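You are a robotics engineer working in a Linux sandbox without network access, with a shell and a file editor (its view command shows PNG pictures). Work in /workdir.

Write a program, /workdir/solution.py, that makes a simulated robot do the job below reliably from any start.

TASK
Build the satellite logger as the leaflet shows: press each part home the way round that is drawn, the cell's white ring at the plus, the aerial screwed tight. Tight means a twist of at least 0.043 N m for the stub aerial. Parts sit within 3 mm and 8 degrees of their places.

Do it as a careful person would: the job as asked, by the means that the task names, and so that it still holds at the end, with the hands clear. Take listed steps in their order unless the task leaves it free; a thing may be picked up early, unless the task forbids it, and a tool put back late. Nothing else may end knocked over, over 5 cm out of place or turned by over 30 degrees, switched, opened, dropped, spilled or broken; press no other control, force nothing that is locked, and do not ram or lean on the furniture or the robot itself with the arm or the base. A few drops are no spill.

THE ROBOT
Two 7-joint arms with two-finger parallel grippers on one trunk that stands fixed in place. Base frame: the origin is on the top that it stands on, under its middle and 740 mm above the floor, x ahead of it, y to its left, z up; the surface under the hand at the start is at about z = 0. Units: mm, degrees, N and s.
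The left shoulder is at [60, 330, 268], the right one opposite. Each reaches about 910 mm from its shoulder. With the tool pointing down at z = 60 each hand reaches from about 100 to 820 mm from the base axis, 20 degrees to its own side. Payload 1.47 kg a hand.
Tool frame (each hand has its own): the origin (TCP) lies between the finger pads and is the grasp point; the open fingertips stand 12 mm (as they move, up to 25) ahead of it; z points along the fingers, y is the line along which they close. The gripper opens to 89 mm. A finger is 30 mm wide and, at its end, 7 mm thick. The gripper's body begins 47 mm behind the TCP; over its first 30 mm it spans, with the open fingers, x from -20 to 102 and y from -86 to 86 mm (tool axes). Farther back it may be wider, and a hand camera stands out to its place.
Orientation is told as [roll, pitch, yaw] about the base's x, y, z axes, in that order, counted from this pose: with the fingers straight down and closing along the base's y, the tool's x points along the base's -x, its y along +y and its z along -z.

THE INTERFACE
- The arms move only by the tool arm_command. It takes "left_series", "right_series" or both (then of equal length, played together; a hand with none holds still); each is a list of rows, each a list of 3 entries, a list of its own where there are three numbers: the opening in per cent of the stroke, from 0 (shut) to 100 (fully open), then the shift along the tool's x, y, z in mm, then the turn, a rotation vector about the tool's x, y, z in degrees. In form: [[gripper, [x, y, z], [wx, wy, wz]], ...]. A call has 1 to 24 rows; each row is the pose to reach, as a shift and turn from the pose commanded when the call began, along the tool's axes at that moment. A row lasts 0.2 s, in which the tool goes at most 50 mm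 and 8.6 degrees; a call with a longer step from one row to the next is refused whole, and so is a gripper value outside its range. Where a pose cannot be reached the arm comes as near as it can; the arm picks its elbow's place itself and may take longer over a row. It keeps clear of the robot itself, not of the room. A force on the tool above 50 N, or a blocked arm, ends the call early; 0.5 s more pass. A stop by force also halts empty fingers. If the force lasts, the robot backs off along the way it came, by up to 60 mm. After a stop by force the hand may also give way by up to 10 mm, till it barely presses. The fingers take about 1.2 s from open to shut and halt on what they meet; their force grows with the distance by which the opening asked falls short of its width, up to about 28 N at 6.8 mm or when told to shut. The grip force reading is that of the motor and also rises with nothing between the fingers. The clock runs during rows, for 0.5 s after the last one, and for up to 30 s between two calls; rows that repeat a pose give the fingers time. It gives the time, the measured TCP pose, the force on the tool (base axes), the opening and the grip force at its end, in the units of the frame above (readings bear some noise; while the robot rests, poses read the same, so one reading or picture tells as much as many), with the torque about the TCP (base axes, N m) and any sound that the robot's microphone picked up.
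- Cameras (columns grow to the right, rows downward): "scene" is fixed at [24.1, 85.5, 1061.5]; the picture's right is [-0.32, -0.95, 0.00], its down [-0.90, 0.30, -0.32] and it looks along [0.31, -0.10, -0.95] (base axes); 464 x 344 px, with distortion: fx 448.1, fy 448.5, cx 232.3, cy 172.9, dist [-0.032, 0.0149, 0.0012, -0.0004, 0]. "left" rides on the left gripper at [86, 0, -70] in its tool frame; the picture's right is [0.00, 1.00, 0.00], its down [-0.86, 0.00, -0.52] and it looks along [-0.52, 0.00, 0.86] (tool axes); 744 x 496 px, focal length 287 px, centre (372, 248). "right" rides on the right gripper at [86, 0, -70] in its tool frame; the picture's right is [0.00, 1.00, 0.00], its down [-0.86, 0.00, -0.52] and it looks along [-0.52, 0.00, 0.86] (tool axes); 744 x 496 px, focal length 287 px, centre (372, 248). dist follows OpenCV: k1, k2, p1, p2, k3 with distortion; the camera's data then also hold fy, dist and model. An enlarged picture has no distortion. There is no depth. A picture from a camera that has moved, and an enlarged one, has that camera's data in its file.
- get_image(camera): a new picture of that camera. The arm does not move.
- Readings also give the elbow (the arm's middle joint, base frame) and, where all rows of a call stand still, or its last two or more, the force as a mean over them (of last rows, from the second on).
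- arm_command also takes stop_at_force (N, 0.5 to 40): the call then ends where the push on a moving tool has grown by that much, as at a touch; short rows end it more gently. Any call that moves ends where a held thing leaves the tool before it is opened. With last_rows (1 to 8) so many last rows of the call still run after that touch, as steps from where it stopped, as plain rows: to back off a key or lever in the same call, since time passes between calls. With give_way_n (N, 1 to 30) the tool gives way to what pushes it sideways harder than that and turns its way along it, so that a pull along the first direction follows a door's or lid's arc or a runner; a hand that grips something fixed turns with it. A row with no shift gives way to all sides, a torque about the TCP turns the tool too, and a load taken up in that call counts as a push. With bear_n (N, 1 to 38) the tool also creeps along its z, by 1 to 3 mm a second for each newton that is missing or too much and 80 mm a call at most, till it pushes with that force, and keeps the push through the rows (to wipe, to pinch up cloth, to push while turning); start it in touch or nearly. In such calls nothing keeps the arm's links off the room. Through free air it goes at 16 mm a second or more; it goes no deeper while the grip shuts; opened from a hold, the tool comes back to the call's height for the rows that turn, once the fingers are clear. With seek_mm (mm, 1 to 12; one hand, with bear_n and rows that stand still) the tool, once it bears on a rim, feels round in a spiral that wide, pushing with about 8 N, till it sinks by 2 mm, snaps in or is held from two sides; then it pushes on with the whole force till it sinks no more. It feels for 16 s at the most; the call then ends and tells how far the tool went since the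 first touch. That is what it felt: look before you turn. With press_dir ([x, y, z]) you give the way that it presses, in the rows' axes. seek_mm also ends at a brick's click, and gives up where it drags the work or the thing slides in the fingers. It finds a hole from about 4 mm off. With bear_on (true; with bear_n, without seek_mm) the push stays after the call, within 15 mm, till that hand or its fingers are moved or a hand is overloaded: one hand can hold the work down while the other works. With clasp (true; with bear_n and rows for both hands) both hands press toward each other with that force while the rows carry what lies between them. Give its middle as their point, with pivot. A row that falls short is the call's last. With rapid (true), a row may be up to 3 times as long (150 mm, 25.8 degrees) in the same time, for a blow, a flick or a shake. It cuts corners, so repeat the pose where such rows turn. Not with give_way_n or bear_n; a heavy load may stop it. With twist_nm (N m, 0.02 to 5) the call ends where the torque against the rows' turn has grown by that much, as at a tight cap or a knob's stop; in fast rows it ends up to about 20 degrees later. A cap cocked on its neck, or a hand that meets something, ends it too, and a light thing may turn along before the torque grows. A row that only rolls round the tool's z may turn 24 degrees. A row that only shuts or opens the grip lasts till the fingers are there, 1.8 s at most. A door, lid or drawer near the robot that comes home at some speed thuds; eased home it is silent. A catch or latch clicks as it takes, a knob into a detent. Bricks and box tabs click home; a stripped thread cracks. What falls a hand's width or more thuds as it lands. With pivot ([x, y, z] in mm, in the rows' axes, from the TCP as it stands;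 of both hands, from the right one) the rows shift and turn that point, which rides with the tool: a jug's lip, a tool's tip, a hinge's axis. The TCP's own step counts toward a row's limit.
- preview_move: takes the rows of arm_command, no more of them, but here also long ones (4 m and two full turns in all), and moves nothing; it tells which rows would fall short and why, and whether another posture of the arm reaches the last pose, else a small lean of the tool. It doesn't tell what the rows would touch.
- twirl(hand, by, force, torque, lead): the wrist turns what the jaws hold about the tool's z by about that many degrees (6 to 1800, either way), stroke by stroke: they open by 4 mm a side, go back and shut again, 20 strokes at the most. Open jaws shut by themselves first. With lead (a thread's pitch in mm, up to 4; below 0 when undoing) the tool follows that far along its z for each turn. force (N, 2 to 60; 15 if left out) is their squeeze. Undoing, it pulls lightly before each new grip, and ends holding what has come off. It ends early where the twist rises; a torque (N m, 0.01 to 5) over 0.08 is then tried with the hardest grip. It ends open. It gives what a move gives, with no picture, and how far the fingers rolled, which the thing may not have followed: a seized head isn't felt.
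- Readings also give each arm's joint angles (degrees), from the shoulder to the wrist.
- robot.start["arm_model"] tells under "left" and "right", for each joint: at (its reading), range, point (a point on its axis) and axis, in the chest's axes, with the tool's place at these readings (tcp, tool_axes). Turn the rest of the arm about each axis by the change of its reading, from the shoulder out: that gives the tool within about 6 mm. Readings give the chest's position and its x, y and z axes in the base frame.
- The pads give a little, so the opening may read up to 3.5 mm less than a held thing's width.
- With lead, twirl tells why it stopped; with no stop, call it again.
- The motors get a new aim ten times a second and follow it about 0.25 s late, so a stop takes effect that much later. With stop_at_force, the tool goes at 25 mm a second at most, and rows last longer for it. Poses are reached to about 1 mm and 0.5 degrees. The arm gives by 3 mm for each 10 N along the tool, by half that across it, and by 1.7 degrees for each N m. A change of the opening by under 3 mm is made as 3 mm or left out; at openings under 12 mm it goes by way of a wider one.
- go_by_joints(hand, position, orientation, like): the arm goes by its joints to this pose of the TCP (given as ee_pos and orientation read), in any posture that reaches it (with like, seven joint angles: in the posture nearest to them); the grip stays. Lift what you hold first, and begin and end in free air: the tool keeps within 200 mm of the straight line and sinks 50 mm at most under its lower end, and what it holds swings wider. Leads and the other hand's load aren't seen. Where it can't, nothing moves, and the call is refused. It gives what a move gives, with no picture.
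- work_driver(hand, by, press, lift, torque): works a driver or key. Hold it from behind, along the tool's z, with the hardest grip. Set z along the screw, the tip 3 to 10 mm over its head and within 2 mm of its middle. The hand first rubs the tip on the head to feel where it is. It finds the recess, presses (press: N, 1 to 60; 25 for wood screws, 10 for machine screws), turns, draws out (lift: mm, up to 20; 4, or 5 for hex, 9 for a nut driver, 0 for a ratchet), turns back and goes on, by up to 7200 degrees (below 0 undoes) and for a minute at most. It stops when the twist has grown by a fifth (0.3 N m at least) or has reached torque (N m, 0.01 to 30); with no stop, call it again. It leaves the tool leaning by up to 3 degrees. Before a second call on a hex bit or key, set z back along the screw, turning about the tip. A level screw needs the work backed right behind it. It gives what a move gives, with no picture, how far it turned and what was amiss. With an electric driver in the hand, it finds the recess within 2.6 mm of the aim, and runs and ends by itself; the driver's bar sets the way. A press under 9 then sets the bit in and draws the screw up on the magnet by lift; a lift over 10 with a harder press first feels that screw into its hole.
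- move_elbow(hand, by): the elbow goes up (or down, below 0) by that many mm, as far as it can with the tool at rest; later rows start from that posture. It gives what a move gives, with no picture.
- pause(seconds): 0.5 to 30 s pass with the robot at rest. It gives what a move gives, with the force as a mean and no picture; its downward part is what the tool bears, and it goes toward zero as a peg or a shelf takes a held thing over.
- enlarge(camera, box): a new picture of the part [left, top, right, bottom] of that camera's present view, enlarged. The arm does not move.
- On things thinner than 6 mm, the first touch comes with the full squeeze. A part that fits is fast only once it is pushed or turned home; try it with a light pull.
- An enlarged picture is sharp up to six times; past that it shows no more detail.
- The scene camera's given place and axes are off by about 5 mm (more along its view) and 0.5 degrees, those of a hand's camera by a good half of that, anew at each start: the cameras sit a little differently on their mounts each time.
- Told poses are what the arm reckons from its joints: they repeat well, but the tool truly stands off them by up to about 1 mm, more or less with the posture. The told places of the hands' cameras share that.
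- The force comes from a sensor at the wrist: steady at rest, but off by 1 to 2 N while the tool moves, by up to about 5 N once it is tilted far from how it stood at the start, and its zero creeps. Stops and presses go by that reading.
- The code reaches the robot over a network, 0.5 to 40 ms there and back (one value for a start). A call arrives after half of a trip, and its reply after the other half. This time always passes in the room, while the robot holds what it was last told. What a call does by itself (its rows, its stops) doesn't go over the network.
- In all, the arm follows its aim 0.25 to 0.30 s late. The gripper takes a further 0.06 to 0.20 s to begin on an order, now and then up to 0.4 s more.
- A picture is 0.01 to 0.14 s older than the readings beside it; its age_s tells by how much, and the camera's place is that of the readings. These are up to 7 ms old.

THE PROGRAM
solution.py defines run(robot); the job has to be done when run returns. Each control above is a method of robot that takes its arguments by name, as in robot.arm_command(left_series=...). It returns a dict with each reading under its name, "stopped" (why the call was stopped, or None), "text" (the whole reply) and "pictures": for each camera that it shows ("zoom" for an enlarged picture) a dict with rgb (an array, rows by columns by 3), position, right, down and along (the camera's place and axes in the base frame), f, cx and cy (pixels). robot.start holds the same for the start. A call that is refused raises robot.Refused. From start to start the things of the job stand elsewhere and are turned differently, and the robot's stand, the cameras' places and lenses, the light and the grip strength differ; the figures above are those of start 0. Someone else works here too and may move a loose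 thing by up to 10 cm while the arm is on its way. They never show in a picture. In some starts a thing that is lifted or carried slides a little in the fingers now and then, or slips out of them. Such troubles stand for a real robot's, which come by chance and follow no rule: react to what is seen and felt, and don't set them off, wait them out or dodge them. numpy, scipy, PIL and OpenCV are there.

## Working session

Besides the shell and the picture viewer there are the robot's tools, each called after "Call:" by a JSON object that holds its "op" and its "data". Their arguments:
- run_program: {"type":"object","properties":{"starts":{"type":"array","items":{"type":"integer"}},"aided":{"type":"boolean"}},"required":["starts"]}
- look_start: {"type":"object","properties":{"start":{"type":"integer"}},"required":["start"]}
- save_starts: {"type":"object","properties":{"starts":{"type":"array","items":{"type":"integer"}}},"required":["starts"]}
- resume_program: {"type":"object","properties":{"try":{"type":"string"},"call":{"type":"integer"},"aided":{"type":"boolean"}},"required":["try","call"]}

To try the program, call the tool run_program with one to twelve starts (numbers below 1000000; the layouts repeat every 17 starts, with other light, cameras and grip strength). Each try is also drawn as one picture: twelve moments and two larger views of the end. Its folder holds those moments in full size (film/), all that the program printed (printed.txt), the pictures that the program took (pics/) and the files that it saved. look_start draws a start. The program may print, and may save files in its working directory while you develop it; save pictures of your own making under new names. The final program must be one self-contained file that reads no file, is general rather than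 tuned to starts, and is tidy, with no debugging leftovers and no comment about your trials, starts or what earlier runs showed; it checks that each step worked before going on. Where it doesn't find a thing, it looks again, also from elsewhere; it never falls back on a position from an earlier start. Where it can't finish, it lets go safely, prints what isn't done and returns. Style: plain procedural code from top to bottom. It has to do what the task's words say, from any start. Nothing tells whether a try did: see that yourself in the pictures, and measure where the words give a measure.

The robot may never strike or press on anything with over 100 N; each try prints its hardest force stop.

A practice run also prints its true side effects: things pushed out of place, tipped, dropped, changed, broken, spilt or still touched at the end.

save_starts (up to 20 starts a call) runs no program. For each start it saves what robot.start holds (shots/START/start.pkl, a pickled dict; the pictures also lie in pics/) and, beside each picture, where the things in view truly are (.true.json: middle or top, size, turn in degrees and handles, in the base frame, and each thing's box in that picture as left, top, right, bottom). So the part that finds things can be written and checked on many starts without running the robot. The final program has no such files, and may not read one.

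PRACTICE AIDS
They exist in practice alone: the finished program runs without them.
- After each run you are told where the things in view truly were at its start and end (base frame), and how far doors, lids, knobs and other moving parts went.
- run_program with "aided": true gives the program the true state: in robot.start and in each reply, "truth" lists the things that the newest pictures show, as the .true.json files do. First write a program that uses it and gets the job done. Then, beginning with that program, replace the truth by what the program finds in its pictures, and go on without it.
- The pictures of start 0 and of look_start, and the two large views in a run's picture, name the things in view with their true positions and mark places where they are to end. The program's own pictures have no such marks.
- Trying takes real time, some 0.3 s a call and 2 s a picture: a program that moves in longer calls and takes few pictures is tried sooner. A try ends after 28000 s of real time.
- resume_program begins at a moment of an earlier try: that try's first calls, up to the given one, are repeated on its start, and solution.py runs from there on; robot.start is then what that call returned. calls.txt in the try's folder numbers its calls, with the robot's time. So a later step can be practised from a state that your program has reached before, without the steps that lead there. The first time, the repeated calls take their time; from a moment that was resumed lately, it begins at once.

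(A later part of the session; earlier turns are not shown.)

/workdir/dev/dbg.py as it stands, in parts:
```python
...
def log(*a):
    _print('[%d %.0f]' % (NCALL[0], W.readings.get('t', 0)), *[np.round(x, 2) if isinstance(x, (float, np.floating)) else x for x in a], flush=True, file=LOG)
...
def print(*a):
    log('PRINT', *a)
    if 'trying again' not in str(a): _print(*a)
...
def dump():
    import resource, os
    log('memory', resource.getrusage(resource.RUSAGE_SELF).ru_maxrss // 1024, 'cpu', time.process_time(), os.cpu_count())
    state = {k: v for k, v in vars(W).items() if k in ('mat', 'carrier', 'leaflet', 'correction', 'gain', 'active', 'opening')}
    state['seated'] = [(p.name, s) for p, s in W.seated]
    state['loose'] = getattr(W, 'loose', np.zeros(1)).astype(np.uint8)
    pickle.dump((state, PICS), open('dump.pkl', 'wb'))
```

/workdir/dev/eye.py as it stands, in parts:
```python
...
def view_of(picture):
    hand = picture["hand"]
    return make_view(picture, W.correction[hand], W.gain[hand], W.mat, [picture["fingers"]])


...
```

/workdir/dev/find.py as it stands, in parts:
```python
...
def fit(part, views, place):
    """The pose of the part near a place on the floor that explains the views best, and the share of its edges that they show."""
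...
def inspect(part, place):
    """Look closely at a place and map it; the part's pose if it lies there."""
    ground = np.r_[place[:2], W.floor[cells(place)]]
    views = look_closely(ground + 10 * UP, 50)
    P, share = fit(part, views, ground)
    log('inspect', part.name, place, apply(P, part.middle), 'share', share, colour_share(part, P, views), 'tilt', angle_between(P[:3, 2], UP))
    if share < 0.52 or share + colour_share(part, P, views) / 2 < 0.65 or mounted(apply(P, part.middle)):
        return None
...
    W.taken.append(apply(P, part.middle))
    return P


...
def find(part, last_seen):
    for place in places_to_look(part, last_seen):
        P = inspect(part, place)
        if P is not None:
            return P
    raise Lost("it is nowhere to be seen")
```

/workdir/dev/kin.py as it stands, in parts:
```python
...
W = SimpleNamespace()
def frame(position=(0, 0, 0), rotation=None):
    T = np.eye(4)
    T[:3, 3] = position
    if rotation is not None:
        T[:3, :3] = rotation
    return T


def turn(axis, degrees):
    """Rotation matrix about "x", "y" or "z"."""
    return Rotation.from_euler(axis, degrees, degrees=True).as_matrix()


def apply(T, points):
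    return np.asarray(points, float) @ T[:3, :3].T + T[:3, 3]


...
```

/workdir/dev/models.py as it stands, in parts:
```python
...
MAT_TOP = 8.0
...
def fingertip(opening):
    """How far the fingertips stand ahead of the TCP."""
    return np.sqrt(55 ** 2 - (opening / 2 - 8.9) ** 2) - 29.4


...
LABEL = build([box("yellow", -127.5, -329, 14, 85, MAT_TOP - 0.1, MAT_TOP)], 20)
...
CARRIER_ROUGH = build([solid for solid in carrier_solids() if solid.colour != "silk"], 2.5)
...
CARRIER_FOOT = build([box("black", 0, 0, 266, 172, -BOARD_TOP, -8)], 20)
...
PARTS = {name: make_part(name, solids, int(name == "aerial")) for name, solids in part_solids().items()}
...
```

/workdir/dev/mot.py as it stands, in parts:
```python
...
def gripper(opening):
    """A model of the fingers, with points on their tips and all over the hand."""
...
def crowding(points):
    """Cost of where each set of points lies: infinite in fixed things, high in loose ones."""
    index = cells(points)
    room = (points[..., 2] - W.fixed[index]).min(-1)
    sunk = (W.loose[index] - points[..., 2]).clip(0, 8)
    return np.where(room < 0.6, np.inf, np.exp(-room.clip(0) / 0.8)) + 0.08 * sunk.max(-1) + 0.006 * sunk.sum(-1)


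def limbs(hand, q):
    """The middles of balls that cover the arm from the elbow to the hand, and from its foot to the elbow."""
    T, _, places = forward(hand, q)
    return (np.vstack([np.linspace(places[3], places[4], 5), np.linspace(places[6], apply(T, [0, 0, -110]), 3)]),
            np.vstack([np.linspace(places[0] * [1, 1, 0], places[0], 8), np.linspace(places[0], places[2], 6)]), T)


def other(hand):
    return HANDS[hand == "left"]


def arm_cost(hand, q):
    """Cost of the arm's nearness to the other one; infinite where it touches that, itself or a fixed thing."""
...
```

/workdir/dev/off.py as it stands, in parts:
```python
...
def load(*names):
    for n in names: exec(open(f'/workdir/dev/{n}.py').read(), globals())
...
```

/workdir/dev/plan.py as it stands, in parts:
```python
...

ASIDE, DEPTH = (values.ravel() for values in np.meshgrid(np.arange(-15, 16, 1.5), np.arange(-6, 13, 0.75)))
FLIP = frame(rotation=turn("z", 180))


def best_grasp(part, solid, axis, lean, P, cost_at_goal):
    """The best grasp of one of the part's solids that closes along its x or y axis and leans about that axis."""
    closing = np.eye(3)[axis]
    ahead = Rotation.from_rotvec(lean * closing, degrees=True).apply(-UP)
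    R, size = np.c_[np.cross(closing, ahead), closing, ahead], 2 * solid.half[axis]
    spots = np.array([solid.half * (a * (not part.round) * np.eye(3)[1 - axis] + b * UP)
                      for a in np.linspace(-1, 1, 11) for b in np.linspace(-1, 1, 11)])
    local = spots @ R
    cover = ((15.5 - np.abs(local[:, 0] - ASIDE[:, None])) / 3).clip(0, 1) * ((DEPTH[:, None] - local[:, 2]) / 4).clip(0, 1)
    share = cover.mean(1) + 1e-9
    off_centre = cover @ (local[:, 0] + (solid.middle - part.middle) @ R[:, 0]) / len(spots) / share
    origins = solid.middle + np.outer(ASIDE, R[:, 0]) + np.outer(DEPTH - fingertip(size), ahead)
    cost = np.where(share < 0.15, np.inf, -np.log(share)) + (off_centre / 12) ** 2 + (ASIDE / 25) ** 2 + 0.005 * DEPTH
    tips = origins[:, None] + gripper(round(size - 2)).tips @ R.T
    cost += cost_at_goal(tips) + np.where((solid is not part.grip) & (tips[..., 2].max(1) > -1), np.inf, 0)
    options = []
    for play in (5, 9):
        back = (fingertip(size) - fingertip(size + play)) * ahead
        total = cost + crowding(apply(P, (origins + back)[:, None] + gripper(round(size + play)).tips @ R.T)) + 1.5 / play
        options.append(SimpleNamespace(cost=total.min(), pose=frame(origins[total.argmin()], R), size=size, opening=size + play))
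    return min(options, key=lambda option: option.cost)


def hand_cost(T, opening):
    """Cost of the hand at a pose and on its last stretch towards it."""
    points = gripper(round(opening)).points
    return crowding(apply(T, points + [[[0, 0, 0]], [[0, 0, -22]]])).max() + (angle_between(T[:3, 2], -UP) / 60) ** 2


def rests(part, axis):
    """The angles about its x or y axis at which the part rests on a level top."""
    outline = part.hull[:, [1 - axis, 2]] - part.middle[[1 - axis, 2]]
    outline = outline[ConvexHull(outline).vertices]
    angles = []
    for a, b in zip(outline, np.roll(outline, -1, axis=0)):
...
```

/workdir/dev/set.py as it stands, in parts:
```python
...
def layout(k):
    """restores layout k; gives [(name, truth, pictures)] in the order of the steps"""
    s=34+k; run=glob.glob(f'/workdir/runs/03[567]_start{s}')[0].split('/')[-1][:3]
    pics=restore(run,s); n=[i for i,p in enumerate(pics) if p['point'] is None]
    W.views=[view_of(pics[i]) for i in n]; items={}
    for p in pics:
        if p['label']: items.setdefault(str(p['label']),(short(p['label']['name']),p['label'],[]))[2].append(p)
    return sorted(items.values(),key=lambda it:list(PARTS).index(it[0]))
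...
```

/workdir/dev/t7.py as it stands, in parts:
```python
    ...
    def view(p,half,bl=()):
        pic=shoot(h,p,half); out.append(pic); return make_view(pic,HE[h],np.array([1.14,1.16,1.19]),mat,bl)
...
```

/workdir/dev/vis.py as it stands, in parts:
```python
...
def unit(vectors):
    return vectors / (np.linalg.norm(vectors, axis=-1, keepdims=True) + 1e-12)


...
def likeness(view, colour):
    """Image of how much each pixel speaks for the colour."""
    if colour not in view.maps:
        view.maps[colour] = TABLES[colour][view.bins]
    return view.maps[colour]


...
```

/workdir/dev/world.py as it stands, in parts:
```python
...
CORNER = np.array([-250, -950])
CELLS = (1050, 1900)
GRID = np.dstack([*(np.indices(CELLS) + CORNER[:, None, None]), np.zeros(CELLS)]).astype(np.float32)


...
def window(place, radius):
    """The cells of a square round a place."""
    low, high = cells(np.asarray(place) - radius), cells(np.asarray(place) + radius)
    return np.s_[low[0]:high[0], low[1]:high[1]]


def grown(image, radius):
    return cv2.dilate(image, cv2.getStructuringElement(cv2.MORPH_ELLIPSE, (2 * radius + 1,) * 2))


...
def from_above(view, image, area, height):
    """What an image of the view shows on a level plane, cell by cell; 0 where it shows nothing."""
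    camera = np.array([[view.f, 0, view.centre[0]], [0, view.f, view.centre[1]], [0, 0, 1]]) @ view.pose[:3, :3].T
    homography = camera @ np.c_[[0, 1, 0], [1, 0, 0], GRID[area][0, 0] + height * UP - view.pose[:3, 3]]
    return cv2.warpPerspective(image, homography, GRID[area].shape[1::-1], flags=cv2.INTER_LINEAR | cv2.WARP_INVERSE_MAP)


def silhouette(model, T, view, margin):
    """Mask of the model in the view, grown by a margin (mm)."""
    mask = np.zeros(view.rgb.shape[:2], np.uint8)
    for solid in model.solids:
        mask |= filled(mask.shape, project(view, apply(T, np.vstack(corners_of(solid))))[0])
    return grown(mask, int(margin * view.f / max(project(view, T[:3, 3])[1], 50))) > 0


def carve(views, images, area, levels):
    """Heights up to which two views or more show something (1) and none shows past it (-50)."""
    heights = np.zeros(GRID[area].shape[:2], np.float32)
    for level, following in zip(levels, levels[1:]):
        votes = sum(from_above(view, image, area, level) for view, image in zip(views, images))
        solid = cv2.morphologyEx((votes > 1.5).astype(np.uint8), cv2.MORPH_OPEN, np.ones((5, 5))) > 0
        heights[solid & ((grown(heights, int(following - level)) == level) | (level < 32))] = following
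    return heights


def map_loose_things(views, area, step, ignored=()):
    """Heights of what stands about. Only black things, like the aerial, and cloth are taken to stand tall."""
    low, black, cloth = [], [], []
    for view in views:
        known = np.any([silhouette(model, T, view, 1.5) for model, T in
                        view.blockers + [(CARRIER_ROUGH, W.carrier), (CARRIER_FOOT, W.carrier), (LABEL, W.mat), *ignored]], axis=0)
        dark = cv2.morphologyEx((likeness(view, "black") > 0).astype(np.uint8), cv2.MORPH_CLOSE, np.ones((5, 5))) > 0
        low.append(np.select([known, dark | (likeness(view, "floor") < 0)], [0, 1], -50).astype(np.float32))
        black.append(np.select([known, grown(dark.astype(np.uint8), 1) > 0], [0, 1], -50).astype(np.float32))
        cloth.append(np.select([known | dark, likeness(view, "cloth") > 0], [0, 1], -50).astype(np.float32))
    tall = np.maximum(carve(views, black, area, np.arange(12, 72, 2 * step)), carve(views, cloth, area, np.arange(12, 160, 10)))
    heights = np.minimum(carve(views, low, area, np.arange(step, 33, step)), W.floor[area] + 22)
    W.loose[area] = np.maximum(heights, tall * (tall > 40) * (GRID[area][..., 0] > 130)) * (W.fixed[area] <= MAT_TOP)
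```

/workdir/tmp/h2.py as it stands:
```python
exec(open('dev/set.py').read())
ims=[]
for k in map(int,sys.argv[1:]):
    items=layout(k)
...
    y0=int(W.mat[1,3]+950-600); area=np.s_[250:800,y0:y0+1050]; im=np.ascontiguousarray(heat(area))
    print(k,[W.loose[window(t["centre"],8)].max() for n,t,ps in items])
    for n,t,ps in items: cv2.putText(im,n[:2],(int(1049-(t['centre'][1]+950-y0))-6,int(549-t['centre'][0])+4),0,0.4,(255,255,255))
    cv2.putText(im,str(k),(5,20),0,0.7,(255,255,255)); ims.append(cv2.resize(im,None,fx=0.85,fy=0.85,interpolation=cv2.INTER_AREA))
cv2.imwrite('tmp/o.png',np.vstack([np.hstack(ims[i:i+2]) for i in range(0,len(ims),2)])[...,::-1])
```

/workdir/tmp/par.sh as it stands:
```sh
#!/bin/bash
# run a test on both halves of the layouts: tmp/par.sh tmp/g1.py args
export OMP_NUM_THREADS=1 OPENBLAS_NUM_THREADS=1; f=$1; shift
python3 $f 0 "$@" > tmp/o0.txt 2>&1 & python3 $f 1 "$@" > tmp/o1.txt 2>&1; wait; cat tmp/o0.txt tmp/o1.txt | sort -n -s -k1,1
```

View /workdir/tmp/o.png

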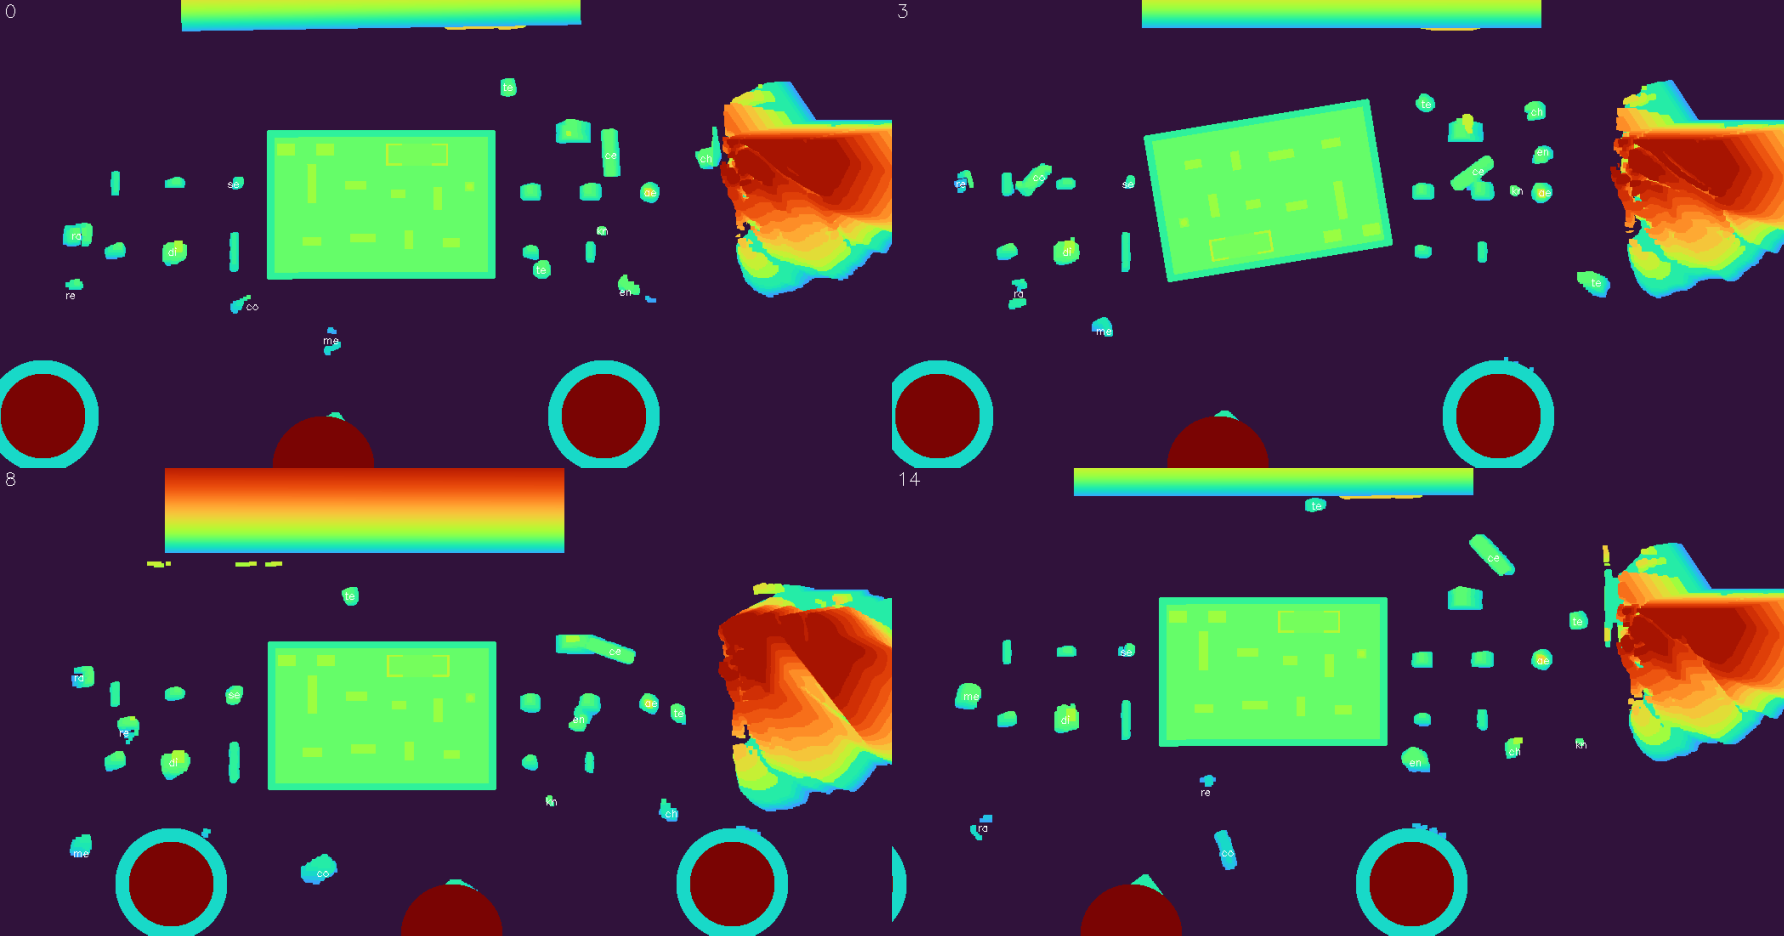

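```bash
cd /workdir; grep -h REFUSED runs/03[1-7]*/log.txt | sed -E 's/ +/ /g; s/array//g' | cut -c1-420 | awk '{k=$0; sub(/^\[[0-9]+ [0-9]+\]/,"",k); if(!(k in s)){s[k]=1; print k}}' | sed -E 's/REFUSED go_by_joints//' | head -40; grep -c REFUSED runs/03[1-7]*/log.txt | grep -v ":0"; python3 -c "
import pickle
s=pickle.load(open('shots/0/start.pkl','rb'))
for k,v in s['arm_model']['right'].items(): print(k,v)
"
```

```text
  it found no way there; nothing moved {'position': ([380., 250., 300.]), 'like': ([ 14., -29., -0., 132., -0., 77., 14.])} [ -47.5 -40.1 1.9 92.5 -153.4 -64.4 21.9]
  it found no way there; nothing moved {'position': ([449., 19., 170.]), 'like': ([ 29., 14., 0., 113., 41., 60., 65.])} [ 35.2 1.8 0.8 163. 7.4 -39.9 -2.7]
  it found no way there; nothing moved {'position': ([500., -66., 111.]), 'like': ([ 32., 8., 0., 138., 24., 10., 31.])} [ 35.2 1.8 0.8 163. 7.4 -39.9 -2.7]
  it found no way there; nothing moved {'position': ([348., 181., 130.]), 'like': ([ 16., -13., 0., 189., -15., -46., 2.])} [-15.4 -24.7 0.1 143.3 -7.5 36.4 -45.6]
  it found no way there; nothing moved {'position': ([348., 181., 130.]), 'like': ([ 16., -13., 0., 189., -15., -46., 2.])} [ 0.7 -18.8 0.3 166.4 -9.4 -5.5 -23.5]
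  it found no way there; nothing moved {'position': ([348., 181., 130.]), 'like': ([ 16., -13., 0., 189., -15., -46., 2.])} [ 8.5 -15.8 0.3 177.7 -13. -25.9 -10.5]
  it found no way there; nothing moved {'position': ([388., 204., 131.]), 'like': ([ 13., -14., 0., 183., -14., -36., -4.])} [ 8.5 -15.8 0.3 177.7 -13. -25.9 -10.5]
  it found no way there; nothing moved {'position': ([449., 140., 170.]), 'like': ([ 6., 10., 0., 121., 42., 76., 46.])} [ 34.8 -13.7 1.5 168.3 11.8 -20.4 -6.2]
  it found no way there; nothing moved {'position': ([ 343., -286., 170.]), 'like': ([ 34., -62., 0., 185., -72., 47., 106.])} [ 12.4 -7.4 1.2 135.2 0.3 52. 103.2]
  it found no way there; nothing moved {'position': ([ 343., -286., 170.]), 'like': ([ 34., -62., 0., 185., -72., 47., 106.])} [ 23.8 -34.8 0. 160.4 -35.8 49.4 104.8]
  it found no way there; nothing moved {'position': ([ 343., -286., 170.]), 'like': ([ 34., -62., 0., 185., -72., 47., 106.])} [ 30.6 -48.2 -1.5 172.7 -54.7 49.2 106.5]
 REFUSED arm_command row 1 steps farther than a row can; nothing moved {} [ 73.5 26.2 -1.1 100.3 -70.4 37.8 101.7]
  it found no way there; nothing moved {'position': ([ 428., -353., 148.]), 'like': ([ -4., -13., 0., 145., 0., 48., -34.])} [-44.6 -36.8 -1. 98. -0.7 118.8 -90.7]
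  it found no way there; nothing moved {'position': ([ 216., -160., 148.]), 'like': ([ 72., 13., 0., 114., 0., 53., -48.])} [ 68.6 -6.3 3.3 138.1 0.4 48.2 -48.3]
  it found no way there; nothing moved {'position': ([ 216., -160., 148.]), 'like': ([ 72., 13., 0., 114., 0., 53., -48.])} [ 68.2 3.5 4. 126. -0.4 50.4 -47.4]
runs/031_start18/log.txt:3
runs/034_start19/log.txt:4
runs/034_start23/log.txt:1
runs/034_start27/log.txt:4
runs/036_start41/log.txt:1
runs/036_start42/log.txt:2
at [74.94, -40.81, -45.59, 130.85, -28.23, 81.33, -138.15]
range [[-175.0, 175.0], [-116.0, 118.0], [-175.0, 175.0], [-3.0, 181.0], [-175.0, 175.0], [-95.0, 178.0], [-175.0, 175.0]]
point [[60.0, -330.0, 0.0], [60.0, -330.0, 0.0], [10.2, -514.9, 221.8], [53.7, -497.8, 245.8], [338.1, -292.5, 262.3], [338.1, -292.5, 262.3], [394.9, -241.7, 165.4]]
axis [[0.0, 0.0, 1.0], [-0.9657, 0.2598, 0.0], [-0.1698, -0.6311, 0.7569], [-0.5353, 0.7039, 0.4668], [0.7369, 0.6593, -0.1492], [-0.6669, 0.7452, -0.001], [0.0018, 0.0003, -1.0]]
slides [False, False, False, False, False, False, False]
tcp [395.1, -241.7, 15.6]
tool_axes [[-1.0, 0.0004, -0.0018], [0.0004, 1.0, 0.0003], [0.0018, 0.0003, -1.0]]
```

```bash
cd /workdir && ls runs/034_start24 runs/034_start24/film | head -40
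```

```text
runs/034_start24:
calls.txt
dump.pkl
film
film.png
log.txt
pics
printed.txt
solution.py

runs/034_start24/film:
00_0s.png
01_16s.png
02_48s.png
03_79s.png
04_106s.png
05_136s.png
06_200s.png
07_249s.png
08_312s.png
09_389s.png
10_514s.png
11_622s.png
```

```bash
cd /workdir && grep -n -B4 -A3 -h "meet" runs/03[1-7]*/log.txt | sed -E 's/ +/ /g' | cut -c1-260 | head -40; grep -h "PRINT" runs/03[1-7]*/log.txt | sed -E 's/^\[[0-9 ]+\] PRINT //' | sort | uniq -c | sort -rn | cut -c1-150
```

```text
313-[725 1078] trouble p [317. 108.6 45.8] f [-14. 11.4 43.5] tq [0.62, -0.27, 0.25] w 23.9
314-[730 1088] ! arm_command stopped in row 15 (left hand): the force on the tool changed by as much as was asked; the commanded pose now l 
315-[740 1098] inspect memory [317.5 108.7 46.2] [313.28 113.24 15.31] share 0.85 0.86 tilt 33.25
316-[740 1098] plan memory right direct 3.48 to tilt 0.0 [267.28 14.17 42.1 ]
317:[746 1117] ! arm_command None right hand out of reach, approached as far as the arm can: row 2 (row 2: the arm would meet the other arm; short by 25.0 mm and 0.0 degrees)
318-[747 1117] pre [-1.2 0. -0.1 -0.2 -0.4 0.4] 0.88
319-[749 1120] at [-1.1 0. 0.5 -0.3 0.1 0.2] p [306.6 117.8 39.4] f [ 0.3 0.9 -1.7] tq [-0.2, -0.05, -0.07] w 32.9
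320-[750 1121] shut p [306.3 118. 39.4] f [ 0.2 0.8 -1.6] tq [-0.19, -0.06, -0.06] w 23.9 24.0
--
7-[51 89] PRINT terminal: stopped on the way; trying again
8-[51 89] trouble p [ 356.6 -288.8 181.4] f [ 0.6 -1. 0.1] tq [0.13, 0.06, 0.05] w 26.0
9-[63 103] inspect terminal [ 378.19 -301.65 13.86] [ 378.24 -301.72 14.17] share 0.8 0.91 tilt 90.81
10-[63 103] plan terminal left staged 8.81 to tilt 0.0 [ 437. -104.99 15.5 ]
11:[68 120] ! arm_command None left hand out of reach, approached as far as the arm can: row 3 (row 3: the arm would meet the other arm; short by 32.0 mm and 0.0 degrees)
12-[69 120] pre [-0.6 -0.1 -1.5 0.1 -0.2 -0.1] 0.71
13:[70 121] ! arm_command None left hand out of reach, approached as far as the arm can: row 1 (row 1: the arm would meet the other arm; short by 39.0 mm and 0.0 degrees)
14-[70 121] REFUSED arm_command row 1 steps farther than a row can; nothing moved {} [ 73.5 26.2 -1.1 100.3 -70.4 37.8 101.7]
15-[70 121] PRINT terminal: row 1 steps farther than a row can; nothing moved; trying again
16-[70 121] trouble p [ 345.2 -286.5 198.4] f [ 2.4 -2.1 -0.1] tq [0.18, 0.17, 0.11] w 26.0
17:[72 123] ! arm_command None left hand out of reach, approached as far as the arm can: row 1 (row 1: the arm would meet the other arm; short by 22.0 mm and 0.0 degrees)
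18-[82 137] inspect terminal [ 378.24 -301.72 14.17] [ 378.07 -301.65 14.23] share 0.73 0.92 tilt 89.78
19-[82 137] plan terminal right staged 9.83 to tilt 0.0 [ 437. -105.01 15.5 ]
20-[87 149] pre [ 0.8 0. -0.5 0.3 -0. -0.5] 0.85
     16 terminal: no way to grip it; trying again
     16 controller: no way to grip it; trying again
     12 terminal: the fingers met something; trying again
      5 terminal: stopped on the way; trying again
      4 memory module no clear way for the arm
      2 terminal: the hand did not get to its place; trying again
      2 terminal: it no longer lies where it was; trying again
      2 cell: the fingers met something; trying again
      2 Stopped: all attempts failed. Not done: terminal, cell, receiver, controller, radio, sensor, display, memory, charger, encoder, knob, aerial
      1 terminal: row 1 steps farther than a row can; nothing moved; trying again
      1 menu knob stopped on the way
      1 menu knob no clear way for the arm
      1 memory: the hand did not get to its place; trying again
      1 memory: the fingers did not close on it; trying again
      1 memory: it does not sit home; trying again
      1 Stopped: it is nowhere to be seen. Not done: knob, aerial
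      1 Stopped: all attempts failed. Not done: terminal, terminal, cell, receiver, controller, radio, sensor, display, memory, charger, encoder, knob
      1 Stopped: all attempts failed. Not done: controller, radio, sensor, display, memory, charger, encoder, knob, aerial
```

View /workdir/runs/034_start24/film/05_136s.png

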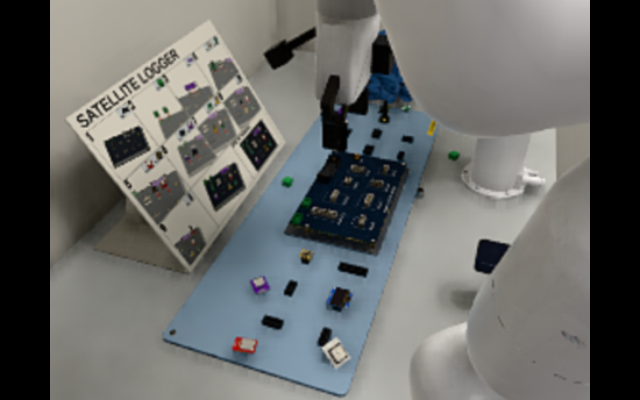

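```bash
cd /workdir && grep -l "row 3: the arm would meet" runs/03*/log.txt; cat > tmp/k1.py <<'E'
exec(open('dev/set.py').read())
def rep(k,hand,q):
    S=layout(k); q=np.array(q,float)
    outer,inner,T=limbs(hand,q); oo,oi,oT=W.parked[other(hand)]
    pts=apply(T,gripper(40).points)
    print(hand,'tcp',T[:3,3],'cam',apply(T,[92,0,-90]),'cost',arm_cost(hand,q))
    print(' outer',outer.round(0).tolist())
    for n,A,B in (('outer-outer',outer,oo),('outer-inner',outer,oi),('hand-outer',pts,oo),('hand-inner',pts,oi),('outer-hand',outer,apply(oT,gripper(89).points))):
        D=cdist(A,B); i,j=np.unravel_index(D.argmin(),D.shape); print('  ',n,D.min().round(0),A[i].round(0),B[j].round(0))
rep(10,'left',[73.5,26.2,-1.1,100.3,-70.4,37.8,101.7])
rep(8,'left',[72,13,0,114,0,53,-48])
E
python3 tmp/k1.py; grep -h -B3 -A2 "no clear way\|knob stopped" runs/03[567]*/log.txt | cut -c1-200 | head -30
```

```text
runs/034_start27/log.txt
left tcp [ 345.08 -286.66  198.94] cam [ 334.18 -281.88  327.09] cost 0.5419455051333991
 outer [[111.0, 161.0, 508.0], [136.0, 85.0, 473.0], [160.0, 8.0, 437.0], [185.0, -68.0, 402.0], [209.0, -145.0, 367.0], [239.0, -240.0, 293.0], [253.0, -246.0, 281.0], [267.0, -252.0, 268.0]]
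   outer-outer 301.0 [185. -68. 402.] [ -31. -232.  534.]
   outer-inner 202.0 [ 239. -240.  293.] [  60. -330.  268.]
   hand-outer 349.0 [ 235. -298.  318.] [ -31. -232.  534.]
   hand-inner 136.0 [ 184. -276.  244.] [  60. -330.  230.]
   outer-hand 295.0 [ 239. -240.  293.] [ 176. -434.  507.]
left tcp [ 218.65 -158.12  150.74] cam [ 172.65 -237.78  240.74] cost 0.6554839109164321
 outer [[96.0, 219.0, 542.0], [121.0, 142.0, 506.0], [146.0, 66.0, 470.0], [170.0, -10.0, 434.0], [195.0, -86.0, 397.0], [219.0, -158.0, 301.0], [219.0, -158.0, 281.0], [219.0, -158.0, 261.0]]
   outer-outer 323.0 [195. -86. 397.] [ -61. -237.  523.]
   outer-inner 234.0 [ 219. -158.  261.] [  60. -330.  268.]
   hand-outer 316.0 [ 152. -171.  301.] [ -61. -237.  523.]
   hand-inner 121.0 [ 148. -247.  233.] [  60. -330.  230.]
   outer-hand 310.0 [195. -86. 397.] [ 154. -347.  560.]
[43 65] survey [286.36  82.77  -0.  ] [257.78  81.91  31.48] [443.38 102.66   0.01]
[43 65] things 13
[51 84] PRINT memory module no clear way for the arm
[106 143]    REFUSED go_by_joints it found no way there; nothing moved {'position': array([ 216., -160.,  148.]), 'like': array([ 72.,  13.,   0., 114.,   0.,  53., -48.])} [ 68.6  -6.3   3.3 138.1   
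[107 145]    REFUSED go_by_joints it found no way there; nothing moved {'position': array([ 216., -160.,  148.]), 'like': array([ 72.,  13.,   0., 114.,   0.,  53., -48.])} [ 68.2   3.5   4.  126.   -
[107 145] PRINT menu knob stopped on the way
[160 203] memory 509 cpu 25.4 2
--
[40 59] survey [337.66  33.88  -0.  ] [309.42  32.87  31.51] [524.74 133.73   0.  ]
[40 59] things 13
[82 103] PRINT memory module no clear way for the arm
[83 104] PRINT memory module no clear way for the arm
[84 106] PRINT memory module no clear way for the arm
[85 107] PRINT menu knob no clear way for the arm
[142 167] memory 505 cpu 22.0 2
```

```bash
cd /workdir && grep -E "plan|at \[|PRINT|inspect|!" runs/034_start22/log.txt | sed -E 's/ +/ /g' | cut -c1-190 | sed -n 1,48p; python3 - <<'E'
s=open('dev/world.py').read()
i=s.index('def map_loose_things')
s=s[:i]+'''def known(view, ignored=()):
    """Mask of what says nothing about loose things: the fingers, the carrier, the flat label."""
    things = view.blockers + [(CARRIER_ROUGH, W.carrier), (CARRIER_FOOT, W.carrier), (LABEL, W.mat), *ignored]
    return np.any([silhouette(model, T, view, 1.5) for model, T in things], axis=0)


def dark(view):
    """Mask of the black things in the view, with the glare on them."""
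    return grown(cv2.morphologyEx((likeness(view, "black") > 0).astype(np.uint8), cv2.MORPH_CLOSE, np.ones((5, 5))), 1) > 0


def map_low_things(views, area, step, ignored=()):
    """Heights of the parts and nests that lie about: space is taken where no view sees the floor through it."""
    images = [np.select([known(view, ignored), likeness(view, "floor") < 0], [0, 1], -50) for view in views]
    heights = np.minimum(carve(views, images, area, np.arange(step, 33, step)), W.floor[area] + 22) * (W.fixed[area] <= MAT_TOP)
    W.loose[area] = np.where(W.loose[area] > TALL, W.loose[area], heights)


def map_tall_things(views, area):
    """Heights of tall black things, like the aerial, and of cloth."""
    black = [np.select([known(view), dark(view)], [0, 1], -50) for view in views]
    cloth = [np.select([known(view) | dark(view), likeness(view, "cloth") > 0], [0, 1], -50) for view in views]
    heights = np.maximum(carve(views, black, area, np.arange(16, 72, 8)), carve(views, cloth, area, np.arange(16, 160, 10)))
    W.loose[area] = heights * (heights > TALL) * (GRID[area][..., 0] > 130) * (W.fixed[area] <= MAT_TOP)
'''
s=s.replace("from_above(view, image, area, level) for view, image in zip(views, images))","from_above(view, image, area, level) for view, image in zip(views, images))")
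s=s.replace("    heights = np.zeros(GRID[area].shape[:2], np.float32)\n","    heights, images = np.zeros(GRID[area].shape[:2], np.float32), np.array(images, np.float32)\n")
s=s.replace("CELLS = (1050, 1900)\n","CELLS = (1050, 1900)\nTALL = 50\n")
open('dev/world.py','w').write(s)
s=open('dev/eye.py').read().replace('    map_loose_things(W.views, window(W.mat[:3, 3], 620), 4)','    map_tall_things(W.views, window(W.mat[:3, 3], 620))\n    map_low_things(W.views, window(W.mat[:3, 3], 620), 4)'); open('dev/eye.py','w').write(s)
s=open('dev/find.py').read().replace('    map_loose_things(views, window(ground, 45), 2, [(part, P)])','    W.loose[window(apply(P, part.middle), 12)] = 0\n    map_low_things(views, window(ground, 45), 2, [(part, P)])'); open('dev/find.py','w').write(s)
s=open('tmp/h2.py').read().replace('map_loose_things(W.views, window(W.mat[:3, 3], 620), 4)','map_tall_things(W.views, window(W.mat[:3, 3], 620)); map_low_things(W.views, window(W.mat[:3, 3], 620), 4)').replace('W.loose[window(t["centre"],8)].max()','int(W.loose[window(t["centre"],8)].max())'); open('tmp/h2.py','w').write(s)
E
cat > tmp/h0.py <<'E'
# planner scenes: per layout and step the part's pose and the height maps -> tmp/scenes{0,1}.pkl
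exec(open('dev/set.py').read())
R={**pickle.load(open('tmp/fits0.pkl','rb')),**pickle.load(open('tmp/fits1.pkl','rb'))}; S={}
for k in range(int(sys.argv[1]),17,2):
    items=layout(k)
    map_tall_things(W.views, window(W.mat[:3, 3], 620)); map_low_things(W.views, window(W.mat[:3, 3], 620), 4)
    S[k]=[W.loose.astype(np.uint8)]; print(k,'aerial',W.loose[window(items[-1][1]['centre'],8)].max())
    for n,t,ps in items:
        T,sh,cs,bad=R[k,n,tuple(t['centre'])]; part=PARTS[n]; c=np.array(t['centre']); V=[view_of(p) for p in ps[-3:]]
        if bad:
            T,sh=fit(part,V[:1],np.r_[c[:2],0]); print(k,n,sh,apply(T,part.middle),c,T[2,:3]); V=V[:1]*2
        area=window(c,45); W.loose[window(apply(T,part.middle),12)]=0; map_low_things(V,area,2,[(part,T)])
        S[k].append((n,T,c,W.loose[area].copy()))
pickle.dump(S,open(f'tmp/scenes{sys.argv[1]}.pkl','wb'))
E
sed -i 's/W.active=.left.$/W.active="left"; W.loose=S[0].astype(np.float32); S=S[1:]/' dev/set.py; tail -9 dev/set.py; time tmp/par.sh tmp/h0.py
```

```text
[49 80] inspect terminal [475.18 -91.27 14.86] [475.15 -91.89 13.35] share 0.81 0.92 tilt 90.54
[49 80] plan terminal right staged 12.18 to tilt 90.0 [435.02 -21.57 14.5 ]
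[59 98] at [-0.3 -0.4 0.3 -0.4 -0.2 0. ] p [478. -88.5 35.8] f [ 0. -0.2 0.1] tq [0.03, -0.01, -0.01] w 21.6
[84 126] inspect terminal [437.02 -24.68 13.4 ] [438.18 -26.01 14.4 ] share 0.83 0.92 tilt 90.06
[84 126] plan terminal right staged 7.72 to tilt 0.0 [405. 154.99 15.5 ]
[94 146] at [ 0.2 0.4 -0.1 -0.4 0.2 -0.2] p [445.6 -39.5 39.4] f [-0.1 -0.2 -0.2] tq [0.01, -0.01, -0.01] w 26.0
[99 154] ! go_by_joints stopped (right hand): the held thing left the tool; the commanded pose is now the measured one 
[99 154] PRINT terminal: stopped on the way; trying again
[109 166] inspect terminal [416.1 101.6 125. ] [429.32 106.93 17.82] share 0.03 -1.0 tilt 151.08
[139 219] inspect terminal [ 243.99 -328.44 13.18] [ 246.22 -329.09 14.38] share 0.71 0.79 tilt 89.32
[139 219] plan terminal right staged 11.15 to tilt 0.0 [ 438. -142.01 15.5 ]
[150 236] ! arm_command stopped in row 3 (right hand): the force on the tool changed by as much as was asked; the commanded pose now l 
[150 236] at [ 0.2 -0. -7.1 -0.1 -0. -0. ] p [ 264.9 -327.8 45.8] f [0. 0. 0.8] tq [-0.02, -0.02, 0.0] w 26.0
[150 236] PRINT terminal: the fingers met something; trying again
[161 248] inspect terminal [ 246.22 -329.09 14.38] [ 247.14 -328.85 14.4 ] share 0.83 0.92 tilt 89.83
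[161 248] plan terminal right staged 13.3 to tilt 0.0 [ 438. -142.01 15.5 ]
[172 265] ! arm_command stopped in row 3 (right hand): the force on the tool changed by as much as was asked; the commanded pose now l 
[172 265] at [ 0.3 -0.1 -7.1 0.1 0.4 0.1] p [ 265.2 -327.6 45.6] f [ 0.4 -0.1 0.8] tq [-0.02, 0.02, -0.02] w 25.6
[172 265] PRINT terminal: the fingers met something; trying again
[182 274] inspect terminal [ 247.14 -328.85 14.4 ] [ 245.68 -328.38 13.93] share 0.78 0.88 tilt 90.27
[182 274] plan terminal right staged 15.04 to tilt 0.0 [ 437. -211.99 21.24]
[192 291] ! arm_command stopped in row 3 (right hand): the force on the tool changed by as much as was asked; the commanded pose now l 
[192 291] at [-0.3 0.3 -9.1 0. 1.8 -0.2] p [ 265. -328.2 46.1] f [0.1 0. 1.3] tq [-0.03, -0.12, 0.02] w 26.0
[192 291] PRINT terminal: the fingers met something; trying again
[203 302] inspect terminal [ 245.68 -328.38 13.93] [ 246.21 -329.21 14.26] share 0.72 0.75 tilt 89.53
[203 302] plan terminal right staged 16.7 to tilt 0.0 [ 437. -212.01 23.26]
[214 320] ! arm_command stopped in row 3 (right hand): the force on the tool changed by as much as was asked; the commanded pose now l 
[214 320] at [ 0.2 -0.2 -8. 0.1 0. -0.2] p [ 259.8 -327.9 45.9] f [0.3 3.2 1.5] tq [0.15, -0.11, 0.0] w 22.4
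[214 320] PRINT terminal: the fingers met something; trying again
[225 332] inspect terminal [ 246.21 -329.21 14.26] [ 246.97 -328.98 14.64] share 0.83 0.92 tilt 89.87
[225 332] plan terminal right staged 17.12 to tilt 0.0 [ 437. -212.01 15.5 ]
[236 349] ! arm_command stopped in row 3 (right hand): the force on the tool changed by as much as was asked; the commanded pose now l 
[236 349] at [-0.6 -0.6 -8.6 0.2 -0.2 0. ] p [ 266.9 -327.4 46.4] f [0.3 0. 1.4] tq [-0.04, -0.03, 0.01] w 26.0
[236 349] PRINT terminal: the fingers met something; trying again
[246 359] inspect terminal [ 246.97 -328.98 14.64] [ 245.86 -328.44 13.81] share 0.77 0.88 tilt 90.35
[246 359] plan terminal right staged 20.74 to tilt 0.0 [ 437. -212.01 22.4 ]
[256 374] ! arm_command stopped in row 3 (right hand): the force on the tool changed by as much as was asked; the commanded pose now l 
[256 374] at [ 0. -0.1 -7.8 0.2 0.2 -0.1] p [ 260.2 -328.3 46.9] f [ 0.7 -0.1 0.9] tq [-0.03, 0.02, -0.02] w 26.0
[256 374] PRINT terminal: the fingers met something; trying again
[267 385] inspect terminal [ 245.86 -328.44 13.81] [ 246.36 -328.86 14.57] share 0.7 0.77 tilt 89.48
[267 385] plan terminal right staged 22.02 to tilt 0.0 [ 437. -212.01 15.5 ]
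[278 403] ! arm_command stopped in row 3 (right hand): the force on the tool changed by as much as was asked; the commanded pose now l 
[278 403] at [-0.3 -0. -8.4 0.2 -0.1 -0.2] p [ 266.8 -328. 46.3] f [1. 0.2 0.5] tq [-0.05, -0.06, -0.02] w 26.0
[278 403] PRINT terminal: the fingers met something; trying again
[289 419] inspect terminal [ 246.36 -328.86 14.57] [ 246.93 -328.5 14.64] share 0.81 0.94 tilt 89.56
[289 419] plan terminal right staged 22.7 to tilt 0.0 [ 437. -211.99 19.65]
[300 439] ! arm_command stopped in row 3 (right hand): the force on the tool changed by as much as was asked; the commanded pose now l 
[300 439] at [-0.6 0.4 -9.6 0.6 2.2 0. ] p [ 267.3 -328.4 46.3] f [0.3 0.2 2.7] tq [-0.01, -0.06, 0.02] w 26.0
def scenes(k):
    """yields (part, pose, seat) step by step with the maps as they would be"""
    S=pickle.load(open(f'/workdir/tmp/scenes{k%2}.pkl','rb'))[k]; s=34+k
    restore(glob.glob(f'/workdir/runs/03[567]_start{s}')[0].split('/')[-1][:3],s); W.active="left"; W.loose=S[0].astype(np.float32); S=S[1:]
    for (n,T,c,patch),(name,seat,entry) in zip(S,STEPS):
        assert n==name
        W.loose[window(c,45)]=patch; W.idle_moves=0; W.failed=[]
        yield PARTS[n],T,W.carrier@seat
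        W.seated.append((PARTS[n],seat)); map_fixed_things()
0 aerial 64.0
1 aerial 64.0
2 aerial 64.0
3 aerial 64.0
4 aerial 64.0
5 aerial 64.0
6 aerial 64.0
7 aerial 64.0
8 aerial 64.0
9 aerial 56.0
10 aerial 64.0
11 aerial 64.0
11 terminal 0.7484766557199352 [ 366.27 -473.36    8.44] [ 368. -474.    9.] [-1.    0.   -0.01]
12 aerial 64.0
13 aerial 64.0
14 aerial 64.0
15 aerial 64.0
16 aerial 64.0
real	1m0.845s
user	1m47.825s
sys	0m2.746s
```

```bash
cd /workdir && python3 - <<'E'
s=open('dev/plan.py').read()
a=s.index('ASIDE, DEPTH ='); b=s.index('def hand_cost')
s=s[:a]+'''FLIP = frame(rotation=turn("z", 180))


def tool_axes(closing, ahead, lean):
    """The tool's axes, closing along one direction and pointing along another, then leant about the first."""
    ahead = Rotation.from_rotvec(lean * closing, degrees=True).apply(unit(ahead - (ahead @ closing) * closing))
    return np.c_[np.cross(closing, ahead), closing, ahead]


def best_grasp(part, solid, R, P, cost_at_goal, skew=0):
    """The best grasp of one of the part's solids with the tool turned by R, which closes along an axis of the part.

    With skew, the fingers come in turned by that much about the vertical, and their squeeze may bring the part round.
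    """
    axis, ahead = np.abs(R[:, 1]).argmax(), R[:, 2]
    across, along = np.delete(np.diag(solid.half), axis, axis=0)
    spots = np.array([a * across * (axis == 2 or not part.round) + b * along for a in np.linspace(-1, 1, 11) for b in np.linspace(-1, 1, 11)])
    local, size, stretch = spots @ R, 2 * solid.half[axis], 1 + (solid is part.bounds) * part.size / 44
    aside, depth = (values.ravel() for values in np.meshgrid(stretch * np.arange(-15, 16, 1.5), np.arange(-6, 13, 0.75)))
    cover = ((15.5 - np.abs(local[:, 0] - aside[:, None])) / 3).clip(0, 1) * ((depth[:, None] - local[:, 2]) / 4).clip(0, 1)
    share = cover.mean(1) + 1e-9
    off_centre = cover @ (local[:, 0] + (solid.middle - part.middle) @ R[:, 0]) / len(spots) / share
    origins = solid.middle + np.outer(aside, R[:, 0]) + np.outer(depth - fingertip(size), ahead)
    cost = np.where(share < 0.15, np.inf, -np.log(share)) + ((off_centre / 12) ** 2 + (aside / 25) ** 2) / stretch + 0.005 * depth
    tips = origins[:, None] + gripper(round(size - 2)).tips @ R.T
    cost += cost_at_goal(tips)
    askew = about(solid.middle, Rotation.from_rotvec(skew * P[2, :3], degrees=True).as_matrix())
    span = max(size, 2 * np.abs((part.hull - solid.middle) @ askew[:3, :3] @ R[:, 1]).max()) if skew else size
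    options = []
    for opening in (span + 5, span + 9):
        back = (fingertip(size) - fingertip(opening)) * ahead
        total = cost + crowding(apply(P @ askew, (origins + back)[:, None] + gripper(round(opening)).tips @ R.T)) + 1.5 / (opening - span)
        options.append(SimpleNamespace(cost=total.min() + abs(skew) / 15, pose=askew @ frame(origins[total.argmin()], R), size=size, opening=opening))
    return min(options, key=lambda option: option.cost)


'''+s[b:]
open('dev/plan.py','w').write(s)
E
grep -n "part.solids\[1\]\|bounds" dev/plan.py
```

```text
22:    local, size, stretch = spots @ R, 2 * solid.half[axis], 1 + (solid is part.bounds) * part.size / 44
132:    solid = part.solids[1] if face_down else part.grip
```

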